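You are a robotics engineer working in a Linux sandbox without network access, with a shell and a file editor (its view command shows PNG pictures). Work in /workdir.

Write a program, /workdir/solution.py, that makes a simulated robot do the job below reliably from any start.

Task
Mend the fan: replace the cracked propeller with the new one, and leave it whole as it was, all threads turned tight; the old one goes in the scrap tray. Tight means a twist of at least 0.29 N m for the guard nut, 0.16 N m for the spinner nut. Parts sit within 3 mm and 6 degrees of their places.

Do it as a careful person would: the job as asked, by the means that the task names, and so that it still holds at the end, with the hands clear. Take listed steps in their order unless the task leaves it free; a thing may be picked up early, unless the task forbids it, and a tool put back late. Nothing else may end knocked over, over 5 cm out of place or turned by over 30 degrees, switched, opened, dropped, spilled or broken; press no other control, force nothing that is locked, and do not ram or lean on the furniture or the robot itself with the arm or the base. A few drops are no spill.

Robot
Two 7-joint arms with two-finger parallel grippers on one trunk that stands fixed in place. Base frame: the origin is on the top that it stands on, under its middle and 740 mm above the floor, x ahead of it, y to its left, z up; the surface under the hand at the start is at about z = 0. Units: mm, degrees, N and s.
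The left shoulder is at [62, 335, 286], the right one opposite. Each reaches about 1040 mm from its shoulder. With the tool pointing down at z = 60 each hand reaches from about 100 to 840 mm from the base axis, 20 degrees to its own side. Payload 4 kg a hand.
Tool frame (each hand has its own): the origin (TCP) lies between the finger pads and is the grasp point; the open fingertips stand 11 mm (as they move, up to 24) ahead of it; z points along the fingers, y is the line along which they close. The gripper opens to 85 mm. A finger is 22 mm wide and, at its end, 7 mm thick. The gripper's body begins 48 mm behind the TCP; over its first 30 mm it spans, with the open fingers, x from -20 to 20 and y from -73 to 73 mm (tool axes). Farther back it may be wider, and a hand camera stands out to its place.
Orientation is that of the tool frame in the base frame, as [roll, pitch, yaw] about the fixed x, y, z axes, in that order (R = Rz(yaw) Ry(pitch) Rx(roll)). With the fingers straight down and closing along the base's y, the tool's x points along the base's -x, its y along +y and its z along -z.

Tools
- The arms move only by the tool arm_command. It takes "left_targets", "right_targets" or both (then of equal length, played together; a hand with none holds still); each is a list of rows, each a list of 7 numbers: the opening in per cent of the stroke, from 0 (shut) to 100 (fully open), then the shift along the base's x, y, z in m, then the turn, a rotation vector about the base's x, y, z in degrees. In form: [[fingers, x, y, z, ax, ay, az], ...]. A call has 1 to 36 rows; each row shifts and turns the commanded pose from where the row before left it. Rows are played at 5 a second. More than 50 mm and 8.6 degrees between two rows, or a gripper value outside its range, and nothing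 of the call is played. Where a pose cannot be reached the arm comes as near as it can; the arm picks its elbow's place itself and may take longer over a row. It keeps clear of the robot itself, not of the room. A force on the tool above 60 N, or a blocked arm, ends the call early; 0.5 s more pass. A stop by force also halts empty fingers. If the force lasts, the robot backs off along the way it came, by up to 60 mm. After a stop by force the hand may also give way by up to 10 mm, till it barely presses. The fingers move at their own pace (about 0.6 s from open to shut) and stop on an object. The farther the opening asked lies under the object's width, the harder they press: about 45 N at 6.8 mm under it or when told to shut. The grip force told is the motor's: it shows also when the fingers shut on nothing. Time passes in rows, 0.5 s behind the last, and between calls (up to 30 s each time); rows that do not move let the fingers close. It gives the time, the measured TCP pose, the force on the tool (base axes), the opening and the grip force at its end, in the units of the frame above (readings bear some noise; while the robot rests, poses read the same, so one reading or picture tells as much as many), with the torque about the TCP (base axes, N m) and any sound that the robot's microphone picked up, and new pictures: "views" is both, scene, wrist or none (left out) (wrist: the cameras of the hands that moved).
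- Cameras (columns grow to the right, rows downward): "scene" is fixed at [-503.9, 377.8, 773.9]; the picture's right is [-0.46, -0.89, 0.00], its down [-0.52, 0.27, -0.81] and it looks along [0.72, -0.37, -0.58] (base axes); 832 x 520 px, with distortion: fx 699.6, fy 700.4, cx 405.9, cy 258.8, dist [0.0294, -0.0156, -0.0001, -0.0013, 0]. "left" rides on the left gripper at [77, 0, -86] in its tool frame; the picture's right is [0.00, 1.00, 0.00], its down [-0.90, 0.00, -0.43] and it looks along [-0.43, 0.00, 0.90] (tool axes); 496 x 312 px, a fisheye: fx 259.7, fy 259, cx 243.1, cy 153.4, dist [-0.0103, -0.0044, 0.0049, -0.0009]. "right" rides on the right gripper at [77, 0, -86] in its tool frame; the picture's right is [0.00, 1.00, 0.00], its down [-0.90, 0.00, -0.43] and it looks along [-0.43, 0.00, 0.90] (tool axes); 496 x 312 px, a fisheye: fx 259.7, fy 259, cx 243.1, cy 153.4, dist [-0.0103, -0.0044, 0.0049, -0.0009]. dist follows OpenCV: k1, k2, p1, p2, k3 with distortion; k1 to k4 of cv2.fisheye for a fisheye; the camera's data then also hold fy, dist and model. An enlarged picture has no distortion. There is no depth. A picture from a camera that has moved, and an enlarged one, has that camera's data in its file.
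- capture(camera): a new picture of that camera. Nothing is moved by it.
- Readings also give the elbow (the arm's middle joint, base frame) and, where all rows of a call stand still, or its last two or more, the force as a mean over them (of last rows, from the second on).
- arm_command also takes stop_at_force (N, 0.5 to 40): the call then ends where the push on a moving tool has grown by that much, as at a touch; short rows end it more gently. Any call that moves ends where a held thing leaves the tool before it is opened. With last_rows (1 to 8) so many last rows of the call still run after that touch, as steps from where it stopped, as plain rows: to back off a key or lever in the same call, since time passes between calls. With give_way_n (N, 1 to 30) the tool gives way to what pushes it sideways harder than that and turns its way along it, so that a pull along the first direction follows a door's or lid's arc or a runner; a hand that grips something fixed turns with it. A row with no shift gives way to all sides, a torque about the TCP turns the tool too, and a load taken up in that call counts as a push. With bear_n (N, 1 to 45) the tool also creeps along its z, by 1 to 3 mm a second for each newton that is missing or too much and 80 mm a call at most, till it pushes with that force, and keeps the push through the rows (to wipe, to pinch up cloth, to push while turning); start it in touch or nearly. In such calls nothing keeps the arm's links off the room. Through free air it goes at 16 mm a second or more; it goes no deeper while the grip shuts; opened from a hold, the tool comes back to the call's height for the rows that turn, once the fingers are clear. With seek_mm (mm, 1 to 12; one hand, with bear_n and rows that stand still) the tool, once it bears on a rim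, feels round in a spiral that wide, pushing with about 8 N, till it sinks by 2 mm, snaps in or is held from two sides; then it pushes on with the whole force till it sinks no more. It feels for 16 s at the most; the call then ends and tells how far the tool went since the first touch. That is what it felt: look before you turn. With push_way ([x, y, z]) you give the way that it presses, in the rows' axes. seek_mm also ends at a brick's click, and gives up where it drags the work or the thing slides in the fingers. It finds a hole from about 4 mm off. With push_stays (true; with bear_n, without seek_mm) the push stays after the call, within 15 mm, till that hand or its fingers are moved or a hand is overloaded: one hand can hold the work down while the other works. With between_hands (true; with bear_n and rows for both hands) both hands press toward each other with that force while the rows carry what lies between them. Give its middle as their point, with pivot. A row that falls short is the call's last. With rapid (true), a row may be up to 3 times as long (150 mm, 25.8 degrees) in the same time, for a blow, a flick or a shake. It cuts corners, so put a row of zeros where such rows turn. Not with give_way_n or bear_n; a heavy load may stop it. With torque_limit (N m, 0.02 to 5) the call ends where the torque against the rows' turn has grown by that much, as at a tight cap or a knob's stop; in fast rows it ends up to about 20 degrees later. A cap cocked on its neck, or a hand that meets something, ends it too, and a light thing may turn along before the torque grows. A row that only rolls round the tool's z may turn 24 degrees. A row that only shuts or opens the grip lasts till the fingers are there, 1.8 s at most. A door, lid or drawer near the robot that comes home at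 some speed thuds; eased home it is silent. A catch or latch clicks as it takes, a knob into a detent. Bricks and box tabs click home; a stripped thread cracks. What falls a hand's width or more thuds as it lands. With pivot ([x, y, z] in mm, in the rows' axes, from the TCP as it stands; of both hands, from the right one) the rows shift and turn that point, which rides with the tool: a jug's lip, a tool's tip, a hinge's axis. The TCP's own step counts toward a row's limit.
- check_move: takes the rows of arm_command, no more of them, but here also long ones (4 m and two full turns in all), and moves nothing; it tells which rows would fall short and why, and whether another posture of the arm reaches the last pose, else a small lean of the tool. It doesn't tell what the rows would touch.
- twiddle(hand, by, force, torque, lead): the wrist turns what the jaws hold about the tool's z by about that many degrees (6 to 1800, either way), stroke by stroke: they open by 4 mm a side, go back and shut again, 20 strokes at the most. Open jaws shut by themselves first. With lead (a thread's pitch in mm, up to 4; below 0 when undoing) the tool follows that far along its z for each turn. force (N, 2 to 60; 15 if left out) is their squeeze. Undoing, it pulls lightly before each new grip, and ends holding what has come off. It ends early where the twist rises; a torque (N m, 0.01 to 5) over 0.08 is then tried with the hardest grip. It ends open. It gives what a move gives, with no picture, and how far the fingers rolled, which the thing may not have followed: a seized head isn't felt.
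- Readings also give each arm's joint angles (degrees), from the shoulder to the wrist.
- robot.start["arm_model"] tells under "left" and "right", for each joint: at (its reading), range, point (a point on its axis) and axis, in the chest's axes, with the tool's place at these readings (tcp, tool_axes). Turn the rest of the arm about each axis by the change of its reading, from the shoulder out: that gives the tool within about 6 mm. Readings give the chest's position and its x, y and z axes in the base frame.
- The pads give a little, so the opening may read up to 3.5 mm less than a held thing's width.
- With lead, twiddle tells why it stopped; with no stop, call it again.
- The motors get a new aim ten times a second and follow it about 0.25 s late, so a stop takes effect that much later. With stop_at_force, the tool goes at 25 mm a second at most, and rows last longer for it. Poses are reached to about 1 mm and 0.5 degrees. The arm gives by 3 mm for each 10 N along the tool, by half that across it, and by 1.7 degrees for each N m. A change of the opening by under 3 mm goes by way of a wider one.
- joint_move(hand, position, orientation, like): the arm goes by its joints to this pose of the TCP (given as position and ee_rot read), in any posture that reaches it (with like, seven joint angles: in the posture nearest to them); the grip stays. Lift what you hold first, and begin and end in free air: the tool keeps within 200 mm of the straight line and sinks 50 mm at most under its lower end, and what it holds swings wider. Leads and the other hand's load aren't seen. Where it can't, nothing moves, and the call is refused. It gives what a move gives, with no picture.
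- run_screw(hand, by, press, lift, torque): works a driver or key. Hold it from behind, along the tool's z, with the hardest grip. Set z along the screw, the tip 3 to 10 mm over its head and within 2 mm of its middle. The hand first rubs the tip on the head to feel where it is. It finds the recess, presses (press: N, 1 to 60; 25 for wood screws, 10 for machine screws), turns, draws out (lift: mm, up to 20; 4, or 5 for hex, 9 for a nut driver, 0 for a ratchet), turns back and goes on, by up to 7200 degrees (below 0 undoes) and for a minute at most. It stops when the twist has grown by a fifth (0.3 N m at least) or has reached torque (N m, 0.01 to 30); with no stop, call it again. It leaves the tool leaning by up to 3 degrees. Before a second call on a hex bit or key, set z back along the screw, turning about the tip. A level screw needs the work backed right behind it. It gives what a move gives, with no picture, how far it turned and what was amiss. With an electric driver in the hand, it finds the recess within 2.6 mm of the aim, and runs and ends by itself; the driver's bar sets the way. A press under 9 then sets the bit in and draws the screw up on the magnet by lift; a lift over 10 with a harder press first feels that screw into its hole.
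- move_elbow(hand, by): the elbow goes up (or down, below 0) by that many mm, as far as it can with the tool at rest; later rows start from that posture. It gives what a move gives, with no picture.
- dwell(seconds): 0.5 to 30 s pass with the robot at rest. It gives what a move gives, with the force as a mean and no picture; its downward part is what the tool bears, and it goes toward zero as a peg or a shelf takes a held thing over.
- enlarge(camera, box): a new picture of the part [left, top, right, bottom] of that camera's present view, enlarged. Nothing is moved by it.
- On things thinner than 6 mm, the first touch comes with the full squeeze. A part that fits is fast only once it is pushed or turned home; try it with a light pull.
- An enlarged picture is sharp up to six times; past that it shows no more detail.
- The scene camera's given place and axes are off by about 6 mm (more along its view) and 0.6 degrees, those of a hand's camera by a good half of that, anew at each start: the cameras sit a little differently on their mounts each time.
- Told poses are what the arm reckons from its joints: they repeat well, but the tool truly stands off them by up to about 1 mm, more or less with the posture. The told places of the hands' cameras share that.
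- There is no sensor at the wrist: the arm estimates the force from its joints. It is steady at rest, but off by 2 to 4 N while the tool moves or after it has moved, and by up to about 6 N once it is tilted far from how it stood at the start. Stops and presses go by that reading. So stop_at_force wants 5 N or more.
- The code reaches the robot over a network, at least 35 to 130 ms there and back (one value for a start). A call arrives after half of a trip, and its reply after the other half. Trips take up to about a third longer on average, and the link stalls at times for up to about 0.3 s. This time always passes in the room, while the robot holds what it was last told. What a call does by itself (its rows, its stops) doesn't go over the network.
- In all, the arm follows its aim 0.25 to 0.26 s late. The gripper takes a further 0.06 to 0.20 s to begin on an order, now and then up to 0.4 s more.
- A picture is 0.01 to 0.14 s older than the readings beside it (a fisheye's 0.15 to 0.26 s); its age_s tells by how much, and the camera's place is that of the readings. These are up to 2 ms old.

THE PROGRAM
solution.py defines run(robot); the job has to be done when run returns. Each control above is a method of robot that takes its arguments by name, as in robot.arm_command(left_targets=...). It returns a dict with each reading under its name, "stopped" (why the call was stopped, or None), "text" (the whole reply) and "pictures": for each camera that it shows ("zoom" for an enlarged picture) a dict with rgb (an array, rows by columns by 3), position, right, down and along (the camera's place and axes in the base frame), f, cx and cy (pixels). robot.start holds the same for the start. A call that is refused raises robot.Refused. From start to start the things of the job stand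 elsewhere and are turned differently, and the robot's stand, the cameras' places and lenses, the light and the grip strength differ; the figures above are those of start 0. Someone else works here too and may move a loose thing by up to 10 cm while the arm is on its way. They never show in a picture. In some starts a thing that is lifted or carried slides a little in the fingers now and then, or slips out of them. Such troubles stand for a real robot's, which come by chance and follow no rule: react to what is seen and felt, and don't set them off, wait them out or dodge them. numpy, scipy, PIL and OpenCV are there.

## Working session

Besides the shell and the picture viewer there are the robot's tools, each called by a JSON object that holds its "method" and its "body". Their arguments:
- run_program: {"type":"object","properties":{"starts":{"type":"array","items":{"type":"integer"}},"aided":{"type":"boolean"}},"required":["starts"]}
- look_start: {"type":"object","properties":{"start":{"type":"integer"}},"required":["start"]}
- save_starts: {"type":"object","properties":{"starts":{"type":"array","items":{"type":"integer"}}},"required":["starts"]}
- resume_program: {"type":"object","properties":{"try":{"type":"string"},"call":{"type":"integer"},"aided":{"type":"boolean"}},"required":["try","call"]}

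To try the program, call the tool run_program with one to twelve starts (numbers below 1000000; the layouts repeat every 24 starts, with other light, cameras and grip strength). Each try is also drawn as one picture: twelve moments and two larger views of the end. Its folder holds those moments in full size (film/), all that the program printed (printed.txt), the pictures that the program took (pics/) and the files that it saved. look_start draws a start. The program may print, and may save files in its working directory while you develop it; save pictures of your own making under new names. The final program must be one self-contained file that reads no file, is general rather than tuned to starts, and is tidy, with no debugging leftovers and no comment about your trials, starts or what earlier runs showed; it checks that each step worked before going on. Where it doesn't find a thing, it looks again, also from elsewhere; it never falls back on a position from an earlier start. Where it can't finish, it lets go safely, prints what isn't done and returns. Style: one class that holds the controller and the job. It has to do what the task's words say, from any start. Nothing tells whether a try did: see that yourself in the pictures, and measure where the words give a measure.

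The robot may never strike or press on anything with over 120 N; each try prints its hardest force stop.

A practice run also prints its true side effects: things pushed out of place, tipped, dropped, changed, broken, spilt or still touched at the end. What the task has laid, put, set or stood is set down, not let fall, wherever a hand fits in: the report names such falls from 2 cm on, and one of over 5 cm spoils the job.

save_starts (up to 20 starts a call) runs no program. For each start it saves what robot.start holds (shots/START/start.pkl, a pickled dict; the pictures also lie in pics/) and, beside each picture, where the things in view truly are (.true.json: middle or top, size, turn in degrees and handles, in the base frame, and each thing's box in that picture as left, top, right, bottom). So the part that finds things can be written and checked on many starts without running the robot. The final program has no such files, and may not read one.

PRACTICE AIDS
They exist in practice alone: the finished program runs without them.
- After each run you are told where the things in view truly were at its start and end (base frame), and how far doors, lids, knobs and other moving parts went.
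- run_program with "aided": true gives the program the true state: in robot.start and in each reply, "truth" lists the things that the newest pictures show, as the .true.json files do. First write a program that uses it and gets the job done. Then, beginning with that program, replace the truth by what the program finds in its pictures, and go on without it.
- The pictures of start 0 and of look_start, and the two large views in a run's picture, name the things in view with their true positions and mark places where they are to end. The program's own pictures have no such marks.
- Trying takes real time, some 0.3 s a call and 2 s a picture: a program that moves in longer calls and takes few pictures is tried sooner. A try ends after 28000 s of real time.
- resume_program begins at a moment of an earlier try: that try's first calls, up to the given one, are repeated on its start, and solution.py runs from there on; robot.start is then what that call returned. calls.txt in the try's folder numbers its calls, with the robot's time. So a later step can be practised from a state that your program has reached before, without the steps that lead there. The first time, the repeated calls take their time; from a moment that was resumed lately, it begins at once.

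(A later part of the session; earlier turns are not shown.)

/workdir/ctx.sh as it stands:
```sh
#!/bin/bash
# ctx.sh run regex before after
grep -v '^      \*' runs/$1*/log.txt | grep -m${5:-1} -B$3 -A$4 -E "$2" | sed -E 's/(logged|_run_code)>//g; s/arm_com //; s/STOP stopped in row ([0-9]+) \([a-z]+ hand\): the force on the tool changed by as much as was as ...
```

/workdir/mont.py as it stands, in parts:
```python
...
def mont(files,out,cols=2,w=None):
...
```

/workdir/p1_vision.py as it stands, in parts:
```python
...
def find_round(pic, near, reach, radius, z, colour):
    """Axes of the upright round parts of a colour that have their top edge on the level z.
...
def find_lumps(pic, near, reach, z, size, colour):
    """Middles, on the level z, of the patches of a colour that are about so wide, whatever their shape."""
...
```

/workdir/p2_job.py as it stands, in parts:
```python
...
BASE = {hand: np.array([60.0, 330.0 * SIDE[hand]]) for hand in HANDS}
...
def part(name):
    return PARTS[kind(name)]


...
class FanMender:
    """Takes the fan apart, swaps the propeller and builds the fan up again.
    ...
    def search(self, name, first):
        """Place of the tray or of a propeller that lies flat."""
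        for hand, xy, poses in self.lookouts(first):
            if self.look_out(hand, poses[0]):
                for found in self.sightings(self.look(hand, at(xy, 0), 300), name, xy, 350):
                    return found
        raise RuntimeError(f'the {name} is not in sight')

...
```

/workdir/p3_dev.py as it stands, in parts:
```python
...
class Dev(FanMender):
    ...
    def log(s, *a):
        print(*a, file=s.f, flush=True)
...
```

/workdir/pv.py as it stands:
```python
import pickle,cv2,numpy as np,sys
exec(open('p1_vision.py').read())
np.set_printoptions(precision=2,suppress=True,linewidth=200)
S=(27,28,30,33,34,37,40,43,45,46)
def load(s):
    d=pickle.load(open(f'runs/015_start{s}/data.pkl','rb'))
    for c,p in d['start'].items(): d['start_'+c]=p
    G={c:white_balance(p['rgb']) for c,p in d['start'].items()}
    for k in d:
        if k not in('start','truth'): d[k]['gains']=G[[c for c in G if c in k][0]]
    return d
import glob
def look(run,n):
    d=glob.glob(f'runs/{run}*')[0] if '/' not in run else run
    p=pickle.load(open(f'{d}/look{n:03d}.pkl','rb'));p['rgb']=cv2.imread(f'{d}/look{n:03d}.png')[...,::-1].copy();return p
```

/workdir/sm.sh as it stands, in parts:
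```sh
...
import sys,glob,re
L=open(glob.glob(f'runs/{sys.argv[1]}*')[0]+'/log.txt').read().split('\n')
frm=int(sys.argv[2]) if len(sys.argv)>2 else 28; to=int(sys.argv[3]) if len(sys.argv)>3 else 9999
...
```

```bash
cd /workdir && for s in 33 28 ; do echo "#### $s"; ./sm.sh 026_start$s 100| grep -v "   put " | sed 's/ q \[.*//' | cut -c1-150; done; ./sm.sh 026_start71 | cut -c1-200
```

```text
#### 33
== take the dome off call 103
== take the spinner nut off call 119
== take the washer off call 142
== take the old propeller off call 158
== scrap the old propeller call 179
== tighten the guard nut call 184
== put the new propeller on call 193
##### dev drop of new propeller row 1
!!!!! the new propeller slipped from the fingers
== recover the new propeller call 205
   located new propeller ('left', ([  14.06, -133.78,   45.76])) | true ['[15, -133, 13] 5 t0']
    220 l fetch>grip  p [14.1, -133.8, 74.3] r [-179.8, -0.1, -150.2] w 0.0
    221 l fetch>grip  p [14.1, -133.8, 74.3] r [-179.8, -0.1, -150.2] w 60.5
!!!!! the fingers did not shut on the new propeller
== recover the new propeller call 223
   located new propeller ('left', ([   7.42, -133.39,   25.98])) | true ['[15, -133, 13] 5 t0']
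== put the new propeller on call 229
== put the washer on call 251
== put the spinner nut on call 267
##### dev drop of spinner nut row 11
!!!!! the spinner nut slipped from the fingers
== recover the spinner nut call 279
   located spinner nut None | true ['[206, -37, 85] -44 t169']
!!!!! the spinner nut is not in sight
== take the washer off call 334
== take the new propeller off call 351
== recover the spinner nut call 370
   located spinner nut ('left', ([203.55, -34.95,  84.86])) | true ['[206, -37, 85] -44 t169']
    382 r fetch>grip  p [203.7, -34.8, 104.9] r [-179.8, -0.2, 18.9] w 28.5
== recover the spinner nut call 392
   located spinner nut ('right', ([129.83, 152.86,  27.6 ])) | true ['[206, -37, 85] -44 t169']
    402 r fetch>grip  p [129.6, 153.0, 47.5] r [-179.9, -0.1, 66.8] w 0.0
    403 r fetch>grip  p [129.5, 152.9, 47.4] r [-179.8, 0.0, 66.8] w 57.9
!!!!! the fingers did not shut on the spinner nut
== recover the spinner nut call 405
   located spinner nut ('right', ([128.49, 153.19,  17.34])) | true ['[206, -37, 85] -44 t169']
    416 r fetch>grip  p [134.1, 160.9, 35.9] r [-180.0, 30.0, 52.1] w 30.1
== recover the spinner nut call 425
   located spinner nut ('right', ([242.05, 244.18,  18.4 ])) | true ['[240, 244, 9] -30 t180']
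    436 r fetch>grip  p [242.2, 243.9, 38.4] r [-179.9, 0.1, 72.6] w 29.1
== recover the spinner nut call 445
   located spinner nut ('right', ([205.82, 173.91,  16.12])) | true ['[204, 174, 9] -62 t180']
    456 r fetch>grip  p [196.3, 174.6, 34.3] r [179.9, 30.2, 179.0] w 28.8
== recover the spinner nut call 465
   located spinner nut ('left', ([328.16, 204.87,  13.11])) | true ['[330, 206, 9] 134 t180']
== put the new propeller on call 473
== put the washer on call 489
== put the spinner nut on call 503
!!!!! the spinner nut is no longer between the fingers
== recover the spinner nut call 536
   located spinner nut None | true ['[200, -52, 84] 63 t168']
!!!!! the spinner nut is not in sight
== take the washer off call 588
== take the new propeller off call 604
== recover the spinner nut call 621
   located spinner nut ('left', ([197.43, -52.03,  88.68])) | true ['[200, -52, 84] 63 t168']
    633 r fetch>grip  p [197.3, -52.0, 108.5] r [179.9, -0.1, 3.7] w 29.1
== recover the spinner nut call 644
   located spinner nut ('right', ([ 352.08, -587.26,   14.41])) | true ['[351, -586, 9] 25 t180']
== put the new propeller on call 650
== put the washer on call 667
== put the spinner nut on call 681
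!!!!! the spinner nut does not go into its place
== set the spinner nut down call 714
== put the spinner nut on call 723
!!!!! the spinner nut is no longer between the fingers
== recover the spinner nut call 758
   located spinner nut None | true ['[195, -68, 84] 57 t169']
!!!!! the spinner nut is not in sight
== take the washer off call 807
== take the new propeller off call 823
== recover the spinner nut call 839
   located spinner nut ('left', ([192.34, -67.34,  88.55])) | true ['[195, -68, 84] 57 t169']
    849 l fetch>grip  p [192.3, -67.1, 108.8] r [179.9, 0.0, -26.6] w 29.6
== recover the spinner nut call 859
   located spinner nut ('left', ([280.64, 135.24,  10.55])) | true ['[282, 133, 9] 146 t180']
== put the new propeller on call 865
== put the washer on call 880
== put the spinner nut on call 897
!!!!! the spinner nut is no longer between the fingers
== recover the spinner nut call 915
    938 r locate>locate>look_out>fly  p [-37.6, 77.3, 250.1] r [-180.0, -5.7, 132.2] w 85.1
   located spinner nut None | true ['[136, -28, 88] -94 t109']
!!!!! the spinner nut is not in sight
== take the washer off call 971
== take the new propeller off call 988
== recover the spinner nut call 1004
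   located spinner nut ('left', ([133.83, -27.06,  88.51])) | true ['[136, -28, 88] -94 t109']
    1015 l fetch>grip  p [133.6, -27.4, 108.2] r [-179.9, 0.3, -48.2] w 28.8
== recover the spinner nut call 1025
   located spinner nut ('left', ([287.95, 151.18,   4.53])) | true ['[288, 148, 9] 44 t180']
== put the new propeller on call 1031
!!!!! the new propeller does not stand where it did
== recover the new propeller call 1034
   located new propeller ('left', ([550.29, 434.44,  17.14])) | true ['[544, 434, 13] -133 t0']
== put the new propeller on call 1040
== put the washer on call 1054
== put the spinner nut on call 1068
!!!!! the spinner nut does not go into its place
== set the spinner nut down call 1096
== clear the hands call 1105
== clear the hands call 1107
#### 28
    108 l logged>take_off>lift>move  p [158.6, 50.5, 206.7] r [179.9, 0.0, -70.5] w 0.0
!!!!! the dome slipped from the fingers
== recover the dome call 109
   located dome ('right', ([159.96,  49.13, 165.06])) | true ['[160, 50, 137] -90 t0']
== take the spinner nut off call 131
##### dev drop of spinner nut row 1
!!!!! the spinner nut slipped from the fingers
== recover the spinner nut call 151
   located spinner nut None | true ['[208, 28, 87] 178 t11']
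!!!!! the spinner nut is not in sight
== take the washer off call 205
##### dev drop of washer row 4
!!!!! the washer slipped from the fingers
== recover the washer call 216
   located washer ('left', ([280.09, 124.56,   9.71])) | true ['[283, 126, 3] -83 t0']
== take the old propeller off call 223
== recover the spinner nut call 242
   located spinner nut ('right', ([207.81,  27.76,  86.87])) | true ['[208, 28, 87] 178 t11']
    257 l fetch>grip  p [208.1, 27.9, 107.0] r [179.9, -0.1, -33.8] w 29.3
== recover the spinner nut call 268
   located spinner nut ('right', ([501.  , -58.8 ,   9.25])) | true ['[501, -59, 9] 136 t0']
== scrap the old propeller call 275
== tighten the guard nut call 279
== put the new propeller on call 287
== put the washer on call 308
== put the spinner nut on call 323
##### dev drop of spinner nut row 16
!!!!! the spinner nut slipped from the fingers
== recover the spinner nut call 336
   located spinner nut ('left', ([ 302.46, -208.44,    0.76])) | true ['[170, 9, 84] 93 t169']
    360 r fetch>grip  p [323.2, -198.7, 48.5] r [-179.7, 30.0, 26.7] w 0.0
    361 r fetch>grip  p [323.2, -198.7, 48.5] r [-179.7, 30.0, 26.7] w 58.1
!!!!! the fingers did not shut on the spinner nut
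== recover the spinner nut call 363
   located spinner nut None | true ['[170, 9, 84] 93 t169']
!!!!! the spinner nut is not in sight
== take the washer off call 412
== take the new propeller off call 430
== recover the spinner nut call 448
   located spinner nut ('left', ([ 300.49, -208.7 ,    3.61])) | true ['[170, 9, 84] 93 t169']
    469 r fetch>grip  p [321.7, -198.6, 48.8] r [179.8, 29.9, 26.8] w 0.0
    470 r fetch>grip  p [321.7, -198.5, 48.8] r [179.8, 29.9, 26.8] w 57.6
!!!!! the fingers did not shut on the spinner nut
== recover the spinner nut call 472
   located spinner nut ('left', ([ 299.82, -210.04,    3.09])) | true ['[170, 9, 84] 93 t169']
    492 r fetch>grip  p [320.2, -199.7, 47.8] r [179.9, 29.9, 26.2] w 0.0
    493 r fetch>grip  p [320.3, -199.9, 48.8] r [179.9, 29.8, 26.2] w 58.1
!!!!! the fingers did not shut on the spinner nut
== recover the spinner nut call 495
   located spinner nut None | true ['[170, 9, 84] 93 t169']
!!!!! the spinner nut is not in sight
== clear the hands call 546
== clear the hands call 547
== find the tray and the new propeller call 28
== take the pin 4 off call 28
##### dev drop of pin 4 row 9
!!!!! the pin 4 slipped from the fingers
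== recover the pin 4 call 42
   located pin 4 ('left', ([264.64, 401.49,   8.22])) | true ['[258, 401, 8] 86 t90']
!!!!! no hand can reach the pin 4
== recover the pin 4 call 61
   located pin 4 ('left', ([265.66, 401.73,  13.01])) | true ['[258, 401, 8] 86 t90']
    72 l fetch>grip  p [266.3, 403.9, 26.7] r [179.9, 20.1, 20.7] w 17.5 q [-20, 37, 0, 130, -1, 34, 1]  
   put pin 4 [281.58 179.85] bias None astray {'pin 4'}
== recover the pin 4 call 82
   located pin 4 ('left', ([281.87, 177.66,   8.62])) | true ['[278, 174, 8] 144 t90']
    97 r take_by_shank>grip  p [265.1, 158.9, 41.4] r [-180.0, 0.1, 54.4] w 0.0 q [58, 48, -15, 88, 16, 46, -25]  
    98 r take_by_shank>grip  p [265.1, 158.9, 41.3] r [-180.0, 0.1, 54.4] w 28.0 q [58, 48, -15, 88, 16, 46, -25]  
!!!!! the fingers did not shut on the pin 4
== recover the pin 4 call 98
   located pin 4 ('left', ([282.59, 177.6 ,  10.75])) | true ['[278, 174, 8] 144 t90']
!!!!! no hand can reach the pin 4
== recover the pin 4 call 105
   located pin 4 ('left', ([282.09, 177.78,  10.68])) | true ['[278, 174, 8] 144 t90']
    120 r fetch>grip  p [279.2, 174.7, 42.0] r [180.0, -0.4, 144.0] w 0.0 q [54, 51, -21, 83, 21, 50, 62]  
    121 r fetch>grip  p [281.0, 175.9, 42.0] r [-179.9, -0.4, 143.8] w 34.8 q [54, 51, -21, 82, 21, 50, 62]  
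!!!!! the fingers did not shut on the pin 4
== recover the pin 4 call 123
   located pin 4 None | true ['[232, 122, 112] -81 t3', '[250, 79, 8] 155 t90']
!!!!! the pin 4 is not in sight
== recover the pin 4 call 189
   located pin 4 None | true ['[232, 122, 112] -81 t3', '[250, 79, 8] 155 t90']
!!!!! the pin 4 is not in sight
== clear the hands call 255
== clear the hands call 255
```

```bash
cd /workdir && for d in runs/02[0-6]*; do grep -v '^      [*+]' $d/log.txt | grep -B3 -E '!!!!!.*(slipped|left the|no longer)' | grep -v "^--" | awk -v d=$d '{a[NR%4]=$0} /!!!!!.*slipped/{ if (a[(NR+3)%4] !~ /dev drop/ && a[(NR+2)%4] !~ /dev drop/ && a[(NR+1)%4] !~ /dev drop/) {print d; print substr(a[(NR+1)%4],1,200); print substr(a[(NR+2)%4],1,260);print substr(a[(NR+3)%4],1,200); print $0}}'; done; grep -l "left the tool" runs/*/log.txt
```

```text
runs/022_start54
   load dome [-0.34 -0.   75.1 ] foot [ 159.65 -149.71  103.7 ]
151 t=307.3 arm_com l logged>take_off_dome>lift>move  p [159.9, -149.6, 208.9] r [179.9, -0.3, -78.4] F [0.8, -2.2, -0.1] w 41.2 q [49, 38, -50, 85, 30, 70, -25]  
152 t=309.4 arm_com l put_down>fly>rise>move  p [159.6, -149.6, 365.4] r [179.9, -0.3, -78.4] F [-0.2, -0.9, 0.1] w 0.0 q [51, 33, -54, 63, 26, 95, -19] STOP stopped in row 5 (left hand): the held thi
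!!!!! the dome slipped from the fingers
runs/022_start55
157 t=326.6 arm_com l put_down>put_down>fly>move  p [320.5, 405.0, 122.2] r [179.9, 0.1, 16.0] F [0.2, 0.6, -1.0] w 40.6 q [-35, 15, -22, 132, 10, 34, -11]  
158 t=327.7 arm_com l take_off_dome>put_down>put_down>move  p [320.6, 405.1, 122.2] r [179.9, 0.2, 16.0] F [0.2, 0.1, -1.0] w 40.6 q [-35, 15, -22, 132, 10, 34, -11]  
159 t=330.1 arm_com l put_down>put_down>lower>move {'stop_at_force': 6} p [320.5, 404.8, 89.0] r [179.9, 0.2, 16.0] F [-0.6, 0.1, 1.5] w 0.0 q [-32, 21, -19, 135, 15, 26, -15] STOP stopped in row 9 (l
!!!!! the dome slipped from the fingers
runs/022_start64
39 t=69.8 arm_com r logged>pull_pin>lift>move  p [91.3, 218.3, 164.2] r [-180.0, 12.0, -45.4] F [-0.3, 0.3, -0.2] w 15.5 q [74, 36, -11, 86, -4, 51, -126]  ['heard: pop']
40 t=71.5 arm_com r pull_pin>fly>rise>move  p [91.3, 218.3, 333.4] r [-180.0, 12.0, -45.4] F [0.1, -0.6, -1.5] w 15.2 q [75, 28, -10, 66, -4, 78, -129]  
41 t=75.1 arm_com r logged>pull_pin>fly>swing  p [380.8, -26.8, 380.9] r [-135.1, 8.0, 7.3] F [0.6, -1.5, 0.5] w 0.0 q [-10, 15, -30, 95, -40, 73, -2] STOP stopped in row 14 (right hand): the held thi
!!!!! the pin 1 slipped from the fingers
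runs/022_start67
49 t=97.3 arm_com l logged>pull_pin>let_go>move  p [379.9, 61.3, 412.0] r [134.9, 0.1, -0.1] F [-0.3, -1.8, -0.4] w 27.9 q [3, 3, -6, 101, -46, 74, 4]  
50 t=99.9 arm_com l put_down>fly>rest>swing  p [339.7, 330.8, 431.0] r [179.8, -0.2, 0.1] F [0.0, -1.2, 0.5] w 27.9 q [-2, -5, -2, 88, 0, 96, 1]  
51 t=104.7 arm_com r put_down>put_down>fly>swing  p [466.9, -350.4, 321.8] r [-179.8, 0.1, -3.1] F [-2.0, 1.5, -0.6] w 0.0 q [14, 14, 22, 88, -6, 79, 6] STOP stopped in row 19 (right hand): the held t
!!!!! the pin 1 slipped from the fingers
runs/024_start27
196 t=335.5 arm_com r take_by_shank>close_on>close_on>grip  p [223.9, 204.5, 25.3] r [180.0, 0.0, 87.8] F [1.1, -0.2, -0.5] w 5.6 q [59, 54, -25, 81, 26, 51, -4]  
   load pin 2 [ 1.6 -0.  25.3] foot [223.65 206.11   0.  ]
197 t=337.1 arm_com r recover>take_by_shank>lift>move  p [223.9, 203.8, 40.7] r [179.9, 0.0, 87.8] F [1.5, 0.2, -1.2] w 0.0 q [59, 53, -26, 80, 26, 52, -4]  
!!!!! the pin 2 slipped from the fingers
runs/025_start57
210 t=386.7 arm_com l logged>take_off>lift>move  p [159.2, -50.2, 206.7] r [-180.0, -0.1, -75.7] F [-0.8, 0.4, -0.4] w 40.8 q [37, 27, -55, 104, 25, 62, -25]  
211 t=388.8 arm_com l put_down>put_down>fly>move  p [158.7, -50.0, 237.2] r [-180.0, -0.1, -75.6] F [-0.7, 0.5, 1.3] w 0.0 q [35, 25, -56, 100, 23, 66, -23] STOP stopped in row 2 (left hand): the held thing left the tool; the commanded pose is now the measured
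212 t=390.4 arm_com l fly>move>check_load>grip  p [158.8, -50.0, 237.2] r [-180.0, -0.1, -75.6] F [-0.8, 0.1, 1.1] w 62.0 q [35, 25, -56, 100, 23, 66, -23]  
!!!!! the dome slipped from the fingers
runs/026_start28
   load dome [-0.05  0.   75.  ] foot [158.69  50.24 103.7 ]
108 t=165.2 arm_com l logged>take_off>lift>move  p [158.6, 50.5, 206.7] r [179.9, 0.0, -70.5] F [2.3, 0.0, -0.7] w 0.0 q [41, 8, -32, 120, 5, 53, -6] STOP stopped in row 7 (left hand): the held thing left the tool; the commanded pose is now the measured one 
109 t=166.8 arm_com l lift>move>check_load>grip  p [158.5, 50.6, 206.5] r [179.9, 0.0, -70.5] F [1.8, 0.6, -0.4] w 61.6 q [41, 8, -32, 120, 5, 53, -6]  
!!!!! the dome slipped from the fingers
runs/022_start54/log.txt
runs/022_start64/log.txt
runs/022_start67/log.txt
runs/024_start27/log.txt
runs/025_start57/log.txt
runs/026_start28/log.txt
```

```bash
cd /workdir && cat mont.py; grep -n "pic " runs/026_start61/log.txt | sed -n '22,30p'; ./ctx.sh 026_start28 "the dome slipped" 9 1
```

```text
import sys,cv2,numpy as np
def mont(files,out,cols=2,w=None):
    ims=[cv2.imread(f) if isinstance(f,str) else f for f in files]
    w=w or max(i.shape[1] for i in ims)
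    ims=[cv2.resize(i,(w,int(i.shape[0]*w/i.shape[1])),interpolation=cv2.INTER_AREA if i.shape[1]>w else cv2.INTER_CUBIC) for i in ims]
    for i,f in zip(ims,files):
        if isinstance(f,str): cv2.putText(i,f.split('/')[-1][:-4],(4,14),0,.45,(255,0,255),1)
    h=max(i.shape[0] for i in ims)
    ims=[np.pad(i,((0,h-i.shape[0]),(0,0),(0,0))) for i in ims]
    while len(ims)%cols: ims.append(np.zeros_like(ims[0]))
    cv2.imwrite(out,np.vstack([np.hstack(ims[k:k+cols]) for k in range(0,len(ims),cols)]))
if __name__=='__main__':
    mont(sys.argv[4:],sys.argv[1],int(sys.argv[2]),int(sys.argv[3]) or None)
196:121 enlarge right logged>recover>look>look pic 22
210:132 enlarge right locate>locate>look>look pic 23
213:134 enlarge right locate>locate>look>look pic 24
216:135 enlarge right logged>recover>look>look pic 25
230:146 enlarge right locate>locate>look>look pic 26
233:148 enlarge right locate>locate>look>look pic 27
236:149 enlarge right logged>recover>look>look pic 28
249:159 enlarge right locate>locate>look>look pic 29
252:161 enlarge right locate>locate>look>look pic 30
103 t=157.8 l fly>move  p [158.1,50.4,214.1] r [-179.7,0.2,-70.9] F [0.1,0.7,-0.6] w 62.5  
104 t=158.8 l settle>move  p [158.2,50.5,202.8] r [-179.7,0.2,-70.9] F [2.2,0.7,-1.1] w 62.5  
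105 t=159.8 l settle>move  p [159.0,49.7,201.9] r [179.8,0.0,-70.9] F [0.8,-0.2,-0.8] w 62.5  
106 t=161.7 l advance>move {'saf': 6} p [158.8,50.3,178.3] r [179.8,0.0,-70.9] F [1.7,0.2,-1.4] w 62.5  
107 t=163.1 l close_on>grip  p [159.3,50.4,178.7] r [180.0,0.0,-70.5] F [1.7,3.2,-1.0] w 41.1  
   load dome [-0.05  0.   75.  ] foot [158.69  50.24 103.7 ]
108 t=165.2 l take_off>lift>move  p [158.6,50.5,206.7] r [179.9,0.0,-70.5] F [2.3,0.0,-0.7] w 0.0 STOP stopped in row 7 (left hand): the held thing left the tool; the commanded pose is now the measured one 
      + held [ 0.9 -1.3 69.7] tilt 0 at [160.0,50.0,137.0]
109 t=166.8 l check_load>grip  p [158.5,50.6,206.5] r [179.9,0.0,-70.5] F [1.8,0.6,-0.4] w 61.6  
!!!!! the dome slipped from the fingers
===== recover the dome wall 4360 t 166.8 call 109
```

```bash
cd /workdir && r=runs/026_start61; python3 mont.py m.png 3 400 $r/look020.png $r/look021.png $r/look022.png $r/look023.png $r/look024.png $r/look025.png && python3 - <<'E'
from pv import *
for n in range(20,26):
    p=look('026_start61',n); print(n,p['position'],p['rgb'].shape,p['point'],p['half'], find_lumps(p,np.array([508,-196.]),60,55,41.2,'orange'), find_round(p,np.array([508,-196.]),60,21,63.8,'orange'))
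E
```

```text
20 [ 507.18 -261.13  424.42] (496, 496, 3) [ 489.32 -200.38   40.  ] 222 [array([ 508.27, -197.68])] [array([ 507.87, -198.38])]
21 [ 497.13 -288.67  424.52] (496, 496, 3) [ 489.32 -200.38   40.  ] 222 [array([ 509.53, -195.47])] [array([ 509.14, -197.09])]
22 [ 497.23 -288.67  424.52] (496, 496, 3) [ 508.3  -201.31   77.08] 45 [array([ 509.73, -195.56])] [array([ 509.55, -197.27])]
23 [ 524.7  -262.32  424.52] (496, 496, 3) [ 508.3  -201.31   40.  ] 222 [array([ 505.79, -197.84])] [array([ 505.83, -198.54])]
24 [ 516.73 -290.06  424.43] (496, 496, 3) [ 508.3  -201.31   40.  ] 222 [array([ 509.05, -195.67])] [array([ 508.83, -196.92])]
25 [ 517.13 -289.66  424.43] (496, 496, 3) [ 508.28 -204.05   89.2 ] 45 [array([ 510.26, -194.82])] [array([ 510.23, -196.18])]
```

View /workdir/m.png

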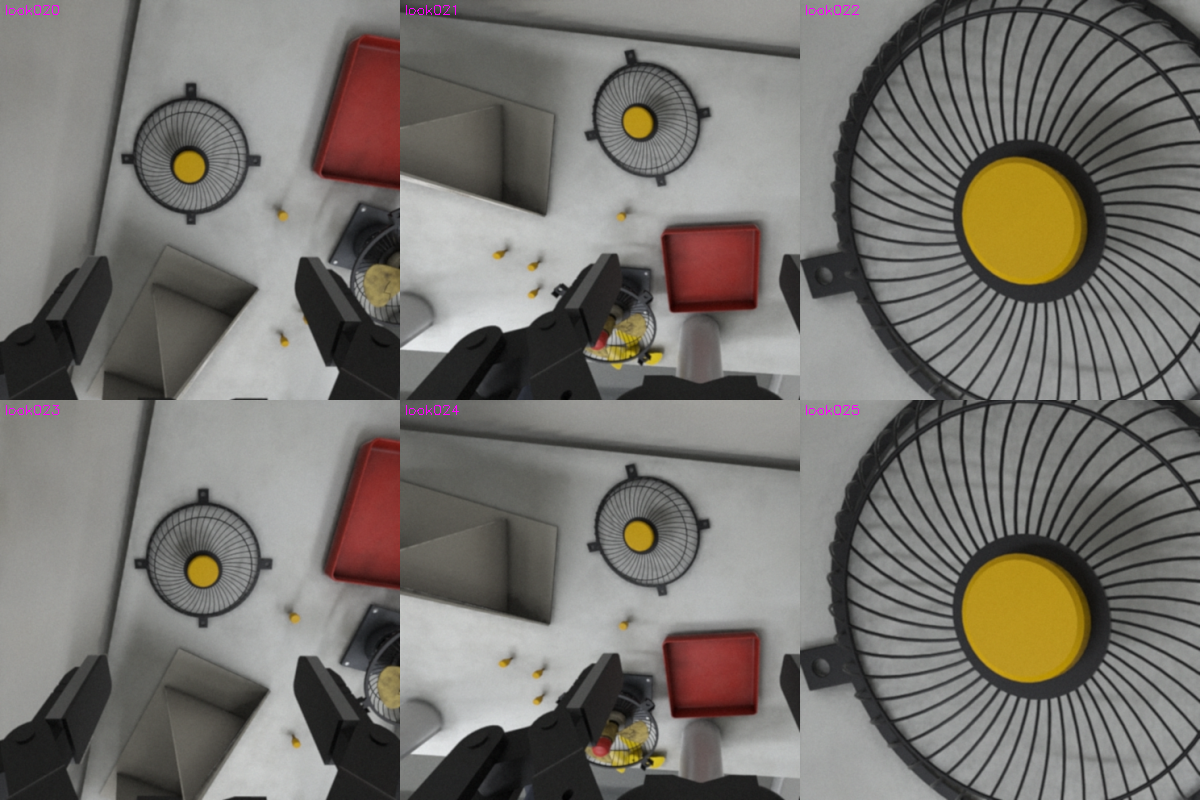

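```bash
cd /workdir && cat > pics.py <<'E'
import sys,glob,re
# pics.py run regex : list picture numbers whose log line matches, with truth of a thing
d=glob.glob(f'runs/{sys.argv[1]}*')[0]; L=open(d+'/log.txt').read().split('\n'); step=''
for i,l in enumerate(L):
    if l.startswith('====='): step=l[6:].split(' wall')[0]
    m=re.match(r'(\d+) (enlarge|capture) (\w+) (\S+) pic (\d+)',l)
    if m and re.search(sys.argv[2],step+' '+l):
        T=[t[8:] for t in L[i+1][8:].split(' | ') if t.startswith(sys.argv[3])] if L[i+1].startswith('      *') else ''
        print(m.group(5),'call',m.group(1),step,m.group(4).replace('>look>look',''),T)
E
python3 pics.py 026_start50 "nut.*(find_closely|recover>look)" spinner | head -8;  python3 pics.py 026_start33 "nut.*(find_closely|recover>look)" spinner | head -12; python3 pics.py 026_start70 "recover the spinner" spinner | head -3; python3 pics.py 026_start28 "recover the spinner.*recover>look" spinner
```

```text
23 call 141 recover the spinner nut logged>recover ['[197, 159, 9] -160 t0']
41 call 281 put the spinner nut on pick_up>find_closely ['[197, 159, 9] -160 t0']
70 call 391 recover the spinner nut logged>recover ['[194, 37, 89] -172 t95']
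73 call 413 recover the spinner nut logged>recover ['[217, 556, 14] -117 t87']
76 call 433 recover the spinner nut logged>recover ['[295, 623, 14] -175 t90']
79 call 453 recover the spinner nut logged>recover ['[114, 613, 14] -175 t90']
82 call 473 recover the spinner nut logged>recover ['[203, 640, 14] 6 t90']
85 call 495 recover the spinner nut logged>recover ['[364, 654, 14] 23 t87']
21 call 142 take the spinner nut off put_down>find_closely ['[309, 241, 9] -146 t0']
38 call 271 put the spinner nut on pick_up>find_closely ['[309, 241, 9] -146 t0']
64 call 376 recover the spinner nut logged>recover ['[206, -37, 85] -44 t169']
67 call 398 recover the spinner nut logged>recover 
70 call 411 recover the spinner nut logged>recover 
73 call 431 recover the spinner nut logged>recover ['[240, 244, 9] -30 t180']
76 call 451 recover the spinner nut logged>recover ['[204, 174, 9] -62 t180']
79 call 473 recover the spinner nut logged>recover ['[330, 206, 9] 134 t180']
82 call 507 put the spinner nut on pick_up>find_closely ['[330, 206, 9] 134 t180']
83 call 509 put the spinner nut on pick_up>find_closely ['[330, 206, 9] 134 t180']
108 call 627 recover the spinner nut logged>recover ['[200, -52, 84] 63 t168']
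111 call 650 recover the spinner nut logged>recover ['[351, -586, 9] 25 t180']
21 call 139 recover the spinner nut locate>locate ['[322, -234, 13] 119 t0']
22 call 141 recover the spinner nut locate>locate ['[322, -234, 13] 119 t0']
23 call 143 recover the spinner nut locate>locate ['[322, -234, 13] 119 t0']
52 call 248 recover the spinner nut logged>recover ['[208, 28, 87] 178 t11']
56 call 275 recover the spinner nut logged>recover ['[501, -59, 9] 136 t0']
68 call 349 recover the spinner nut logged>recover ['[170, 9, 84] 93 t169']
97 call 459 recover the spinner nut logged>recover ['[170, 9, 84] 93 t169']
103 call 483 recover the spinner nut logged>recover ['[170, 9, 84] 93 t169']Exception ignored on flushing sys.stdout:
BrokenPipeError: [Errno 32] Broken pipe
```

```bash
cd /workdir && a=runs/026_start50; b=runs/026_start33; c=runs/026_start70; d=runs/026_start28; python3 mont.py m.png 4 300 $a/look023.png $a/look041.png $a/look073.png $a/look076.png $a/look085.png $b/look073.png $b/look082.png $b/look064.png $c/look021.png $c/look022.png $d/look068.png $a/look070.png
```

```text
(no output)
```

View /workdir/m.png

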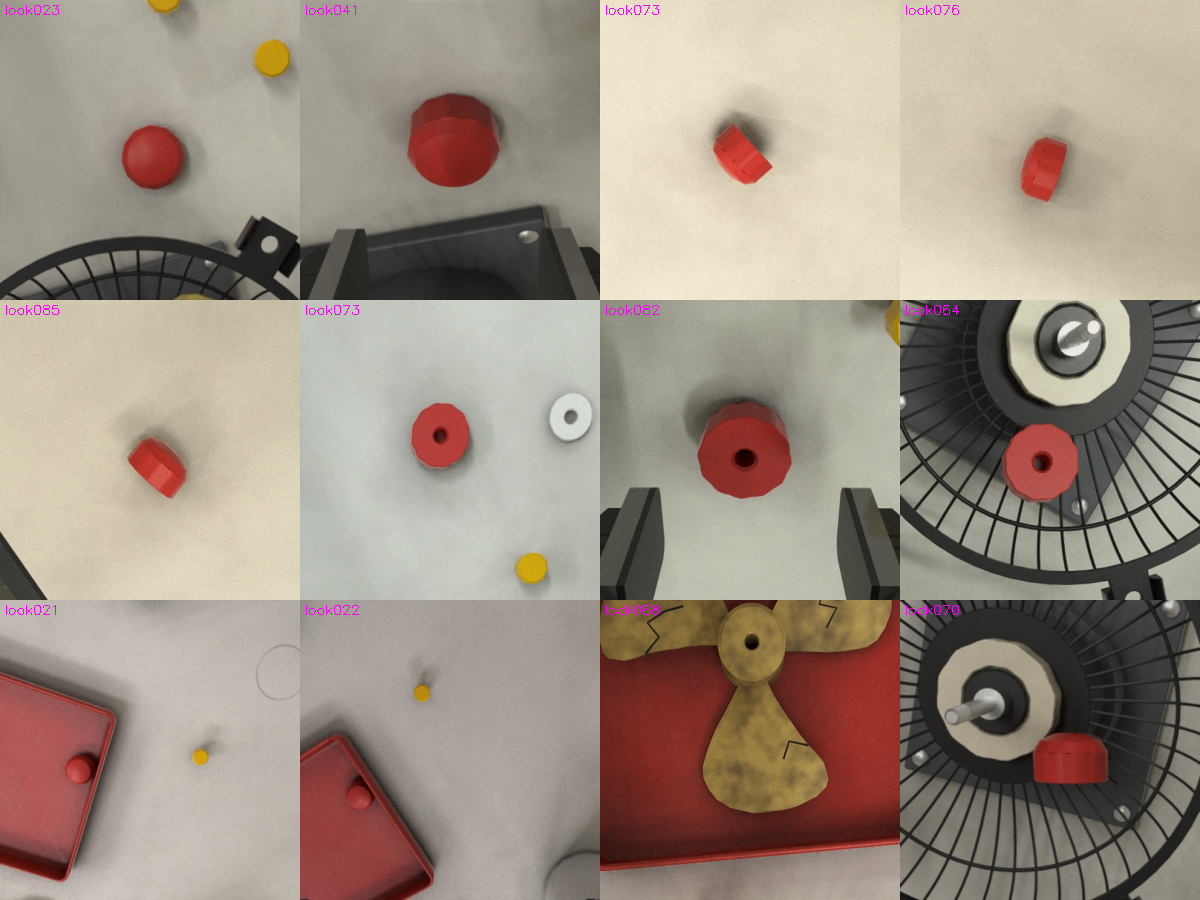

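```bash
cd /workdir && python3 pics.py 026_start55 "new propeller.*(find_closely|recover>look)" "new pro"; python3 pics.py 026_start33 "new propeller.*(find_closely|recover>look)" "new pro" | tail -4; python3 pics.py 026_start71 "pin.*(shank|recover>look)" "rim"; ./ctx.sh 026_start55 "REFUSED" 5 0; grep -v '^      [*+]' runs/026_start71/log.txt | grep -E "^(9[0-8]|11[5-9]|12[0-2]) " | cut -c1-230;  grep -v '^      [*+]' runs/026_start55/log.txt | grep -E "^(43[5-9]|44[01]) " | cut -c1-230; python3 -c "
import pickle,glob
d=pickle.load(open(glob.glob('shots/*/start.pkl')[0],'rb'))
print([j['range'] for j in d['arm_model']['left']['joints']] if 'joints' in d['arm_model']['left'] else d['arm_model']['left'])"
```

```text
37 call 273 put the new propeller on pick_up>find_closely ['[46, -524, 13] 136 t0']
40 call 279 recover the new propeller logged>recover ['[46, -524, 13] 136 t0']
43 call 302 recover the new propeller logged>recover ['[346, -689, 13] -163 t0']
44 call 305 put the new propeller on pick_up>find_closely ['[346, -689, 13] -163 t0']
170 call 1004 take the new propeller off put_down>find_closely ['[509, 385, 13] -133 t0']
177 call 1034 put the new propeller on pick_up>find_closely ['[544, 434, 13] -133 t0']
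180 call 1040 recover the new propeller logged>recover ['[544, 434, 13] -133 t0']
181 call 1043 put the new propeller on pick_up>find_closely ['[544, 434, 13] -133 t0']
21 call 61 recover the pin 4 logged>recover ['[232, -22, 111] -90 t0', '[232, 122, 111] -90 t0', '[88, 122, 111] -90 t0', '[258, 401, 8] 86 t90']
24 call 66 recover the pin 4 logged>recover ['[232, -22, 111] -90 t0', '[232, 122, 111] -90 t0', '[88, 122, 111] -90 t0', '[258, 401, 8] 86 t90']
27 call 88 recover the pin 4 logged>recover ['[232, -22, 111] -90 t0', '[232, 122, 111] -90 t0', '[88, 122, 111] -90 t0', '[278, 174, 8] 144 t90']
28 call 92 recover the pin 4 recover>take_by_shank ['[232, -22, 111] -90 t0', '[232, 122, 111] -90 t0', '[88, 122, 111] -90 t0', '[278, 174, 8] 144 t90']
31 call 105 recover the pin 4 logged>recover ['[232, -22, 111] -90 t0', '[232, 122, 111] -90 t0', '[88, 122, 111] -90 t0', '[278, 174, 8] 144 t90']
34 call 110 recover the pin 4 logged>recover ['[232, -22, 111] -90 t0', '[232, 122, 111] -90 t0', '[88, 122, 111] -90 t0', '[278, 174, 8] 144 t90']
439 t=1138.0 r let_go>move  p [250.3,24.3,65.9] r [-179.9,-35.7,-4.6] F [1.3,1.3,0.4] w 35.1  
   put pin 1 [305.6  20.4] bias None astray {'pin 1'}
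===== recover the pin 1 wall 5408 t 1138.0 call 439
440 t=1140.5 r rise>move  p [249.6,24.1,323.7] r [-179.9,-35.5,-4.6] F [2.1,1.2,-0.5] w 35.1  
441 t=1144.1 r rest>swing  p [302.4,-470.3,430.4] r [-179.9,0.3,-29.9] F [0.6,0.5,1.8] w 35.1  
442 joint_move REFUSED it found no way there; nothing moved ['locate','look_out','fly','rest']
90 t=151.7 arm_com r logged>recover>take_by_shank>fly  p [269.6, 162.1, 252.3] r [179.8, 0.6, 53.9] F [-1.4, -0.8, -0.4] w 28.0 q [56, 35, -19, 70, 11, 78, -21]  
91 t=153.3 arm_com r recover>take_by_shank>fly>move  p [269.4, 161.6, 92.9] r [179.8, 0.6, 53.9] F [-0.5, -0.3, -0.5] w 28.0 q [57, 45, -17, 84, 14, 54, -24]  
92 enlarge right recover>take_by_shank>look>look pic 28
93 t=154.9 arm_com r recover>take_by_shank>settle>move  p [265.9, 159.5, 45.3] r [179.9, 0.5, 54.4] F [-1.4, -1.5, 0.1] w 28.0 q [58, 48, -15, 87, 16, 48, -25]  
94 t=156.2 arm_com r take_by_shank>lower>advance>move {'stop_at_force': 6} p [265.8, 159.9, 40.4] r [179.9, 0.5, 54.9] F [-0.5, -3.4, 1.5] w 28.0 q [58, 49, -15, 87, 16, 47, -24] STOP stopped in row 4 (right hand): the force on th
95 t=157.4 arm_com r take_by_shank>lower>advance>move {'stop_at_force': 6} p [265.9, 160.3, 40.3] r [180.0, 0.6, 54.9] F [-0.6, -1.8, 1.5] w 28.0 q [58, 49, -15, 86, 16, 47, -24] STOP stopped in row 3 (right hand): the force on th
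96 t=158.4 arm_com r recover>take_by_shank>settle>move  p [265.1, 158.8, 41.3] r [-180.0, 0.1, 54.4] F [-1.4, -1.4, -0.6] w 28.0 q [58, 48, -15, 88, 16, 46, -25]  
97 t=159.8 arm_com r take_by_shank>close_on>close_on>grip  p [265.1, 158.9, 41.4] r [-180.0, 0.1, 54.4] F [-1.1, -1.4, -0.3] w 0.0 q [58, 48, -15, 88, 16, 46, -25]  
98 t=161.0 arm_com r take_by_shank>close_on>close_on>grip  p [265.1, 158.9, 41.3] r [-180.0, 0.1, 54.4] F [-1.1, -1.5, -0.5] w 28.0 q [58, 48, -15, 88, 16, 46, -25]  
115 t=192.4 arm_com r recover>fetch>advance>move {'stop_at_force': 6} p [279.8, 176.1, 53.3] r [-179.6, 0.0, 143.4] F [-0.2, -0.8, 0.9] w 34.8 q [55, 51, -21, 81, 20, 52, 62] STOP stopped in row 6 (right hand): the force on the to
116 t=193.7 arm_com r recover>fetch>advance>move {'stop_at_force': 6} p [280.4, 175.4, 47.4] r [-179.6, 0.0, 143.4] F [1.9, 1.6, -0.4] w 34.8 q [55, 51, -21, 82, 21, 52, 62] STOP stopped in row 4 (right hand): the force on the too
117 t=195.1 arm_com r recover>fetch>advance>move {'stop_at_force': 6} p [280.3, 176.1, 41.8] r [-179.4, -0.2, 143.3] F [1.0, 2.5, -2.0] w 34.8 q [55, 52, -21, 82, 21, 51, 62] STOP stopped in row 4 (right hand): the force on the to
118 t=196.3 arm_com r recover>fetch>advance>move {'stop_at_force': 6} p [280.6, 176.3, 40.5] r [-179.5, -0.4, 143.5] F [1.2, 2.2, -1.5] w 34.8 q [54, 52, -21, 82, 21, 51, 62] STOP stopped in row 3 (right hand): the force on the to
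119 t=197.3 arm_com r logged>recover>fetch>move  p [280.8, 175.8, 41.4] r [-179.5, -0.3, 143.4] F [2.8, 4.4, -3.5] w 34.5 q [54, 52, -21, 82, 21, 51, 62]  
120 t=198.6 arm_com r fetch>close_on>close_on>grip  p [279.2, 174.7, 42.0] r [180.0, -0.4, 144.0] F [-0.4, -0.8, -0.4] w 0.0 q [54, 51, -21, 83, 21, 50, 62]  
121 t=200.0 arm_com r fetch>close_on>close_on>grip  p [281.0, 175.9, 42.0] r [-179.9, -0.4, 143.8] F [2.0, 1.9, -0.8] w 34.8 q [54, 51, -21, 82, 21, 50, 62]  
122 t=201.4 arm_com r logged>recover>fetch>move  p [277.4, 172.9, 69.5] r [180.0, -0.4, 143.9] F [-0.5, -0.7, 0.1] w 34.8 q [54, 49, -22, 82, 20, 53, 62]  
435 t=1131.5 arm_com r fetch>put_down>put_down>move  p [276.5, 22.4, 63.3] r [-180.0, -35.3, -4.4] F [1.4, 1.2, 1.4] w 15.2 q [91, 39, 10, 122, -119, -34, 36]  
436 t=1134.0 arm_com r put_down>lower>advance>move {'stop_at_force': 12} p [276.2, 22.7, 29.5] r [-179.9, -35.7, -4.6] F [-0.3, 0.7, 2.1] w 15.2 q [94, 45, 14, 122, -114, -29, 28] STOP stopped in row 9 (right hand): the force on t
437 t=1135.2 arm_com r put_down>lower>advance>move {'stop_at_force': 12} p [276.2, 22.7, 29.5] r [-179.9, -35.7, -4.6] F [-0.2, 0.6, 2.2] w 15.2 q [94, 45, 13, 122, -114, -29, 28] STOP stopped in row 3 (right hand): the force on t
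438 t=1136.5 arm_com r put_down>put_down>let_go>grip  p [276.2, 22.7, 29.4] r [-179.9, -35.7, -4.6] F [0.4, 1.1, 1.5] w 35.1 q [94, 45, 13, 122, -114, -29, 28]  
439 t=1138.0 arm_com r put_down>put_down>let_go>move  p [250.3, 24.3, 65.9] r [-179.9, -35.7, -4.6] F [1.3, 1.3, 0.4] w 35.1 q [94, 39, 8, 122, -121, -36, 34]  
440 t=1140.5 arm_com r fly>rest>rise>move  p [249.6, 24.1, 323.7] r [-179.9, -35.5, -4.6] F [2.1, 1.2, -0.5] w 35.1 q [88, 11, 0, 102, -142, -73, 74]  
441 t=1144.1 arm_com r look_out>fly>rest>swing  p [302.4, -470.3, 430.4] r [-179.9, 0.3, -29.9] F [0.6, 0.5, 1.8] w 35.1 q [72, -29, 59, 89, -155, -105, 141]  
{'at': [10.77, 5.41, -24.93, 85.71, 2.27, 89.41, 144.35], 'range': [[-175.0, 175.0], [-126.0, 126.0], [-175.0, 175.0], [2.0, 145.0], [-175.0, 175.0], [-117.0, 117.0], [-175.0, 175.0]], 'point': [[60.0, 330.0, -128.3], [61.0, 335.3, 0.0], [81.7, 337.8, 209.5], [97.5, 328.9, 419.2], [263.1, 202.4, 417.2], [349.1, 140.5, 416.0], [349.0, 140.4, 248.6]], 'axis': [[0.0, 0.0, -1.0], [0.1869, 0.9824, 0.0], [0.0926, -0.0176, 0.9955], [0.5817, 0.8124, -0.0397], [0.8127, -0.5825, -0.0108], [0.5826, 0.8128, -0.0001], [-0.0005, 0.0002, -1.0]], 'slides': [False, False, False, False, False, False, False], 'tcp': [348.9, 140.4, 106.5], 'tool_axes': [[-1.0, -0.0004, 0.0005], [-0.0004, 1.0, 0.0002], [-0.0005, 0.0002, -1.0]]}
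```

```bash
cd /workdir && python3 - <<'E'
import pickle,glob
from mont import *
exec(open('p1_vision.py').read()+open('p2_job.py').read())
m=FanMender.__new__(FanMender); m.__dict__.update(pickle.load(open('runs/026_start67/state0218.pkl','rb')))
img=np.dstack([m.bare*120+np.clip(m.room,0,100)]*3).astype(np.uint8)
for n,xy in m.where.items():
    c=((xy+1000)/5).astype(int); cv2.circle(img,tuple(map(int,c)),int((96 if n=='tray' else part(n).radius)/5),(0,0,255),1)
for xy in (*BASE.values(),m.fan): cv2.circle(img,tuple(map(int,(xy+1000)/5)),12,(255,0,0),1)
img=img[20:400,160:350].transpose(1,0,2)[::-1,::-1]
print(m.load, m.where)
a=cv2.imread('runs/026_start55/look037.png');b=cv2.imread('runs/026_start55/look040.png')
f=sorted(glob.glob('runs/026_start67/film/*'))
print(f)
mont([np.ascontiguousarray(img),np.hstack([a,b]),f[3],f[-1]],'m.png',2,700)
E
./ctx.sh 026_start55 "new propeller does not" 6 0
```

```text
{'left': namespace(name='old propeller', gap=60.0, tilt=0, roll=0, sag=50.0, turn=-48.500014472196426, foot=array([-1.31542036, -0.        , 46.16191422])), 'right': None} {'tray': array([ 240.88119507, -321.71414185]), 'new propeller': array([ 144., -550.]), 'pin 4': array([150.58111893,  29.89568539]), 'pin 3': array([190.41613539,  84.70274448]), 'pin 2': array([ 340.27744284, -125.92968247]), 'pin 1': array([ 390.32189469, -175.63186099]), 'dome': array([ 335.60342047, -689.50440965]), 'spinner nut': array([264.05737334, -57.44754795]), 'washer': array([ 440.21822781, -125.09997386]), 'old propeller': array([ 210.98190964, -210.07793288])}
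['runs/026_start67/film/00_0s.png', 'runs/026_start67/film/01_20s.png', 'runs/026_start67/film/02_40s.png', 'runs/026_start67/film/03_67s.png', 'runs/026_start67/film/04_85s.png', 'runs/026_start67/film/05_112s.png', 'runs/026_start67/film/06_132s.png', 'runs/026_start67/film/07_165s.png', 'runs/026_start67/film/08_194s.png', 'runs/026_start67/film/09_405s.png', 'runs/026_start67/film/10_476s.png', 'runs/026_start67/film/11_558s.png']
   chose right -15 [13,24]
269 t=679.6 l rise>move  p [159.6,-150.2,323.8] r [179.9,0.1,-89.2] F [-0.4,0.1,0.9] w 70.6  
270 t=683.0 l rest>swing  p [339.6,330.5,430.1] r [-180.0,0.2,0.4] F [-0.9,-1.3,0.4] w 70.6  
271 t=686.2 r put_on>pick_up>fly  p [46.0,-526.8,240.0] r [-180.0,15.2,-94.3] F [-0.2,-0.7,1.2] w 48.4  
272 t=687.9 r fly>move  p [45.8,-527.3,86.2] r [179.8,15.1,-94.2] F [-1.8,0.0,1.1] w 48.4  
273 enlarge right look>look pic 37
!!!!! the new propeller does not stand where it did
```

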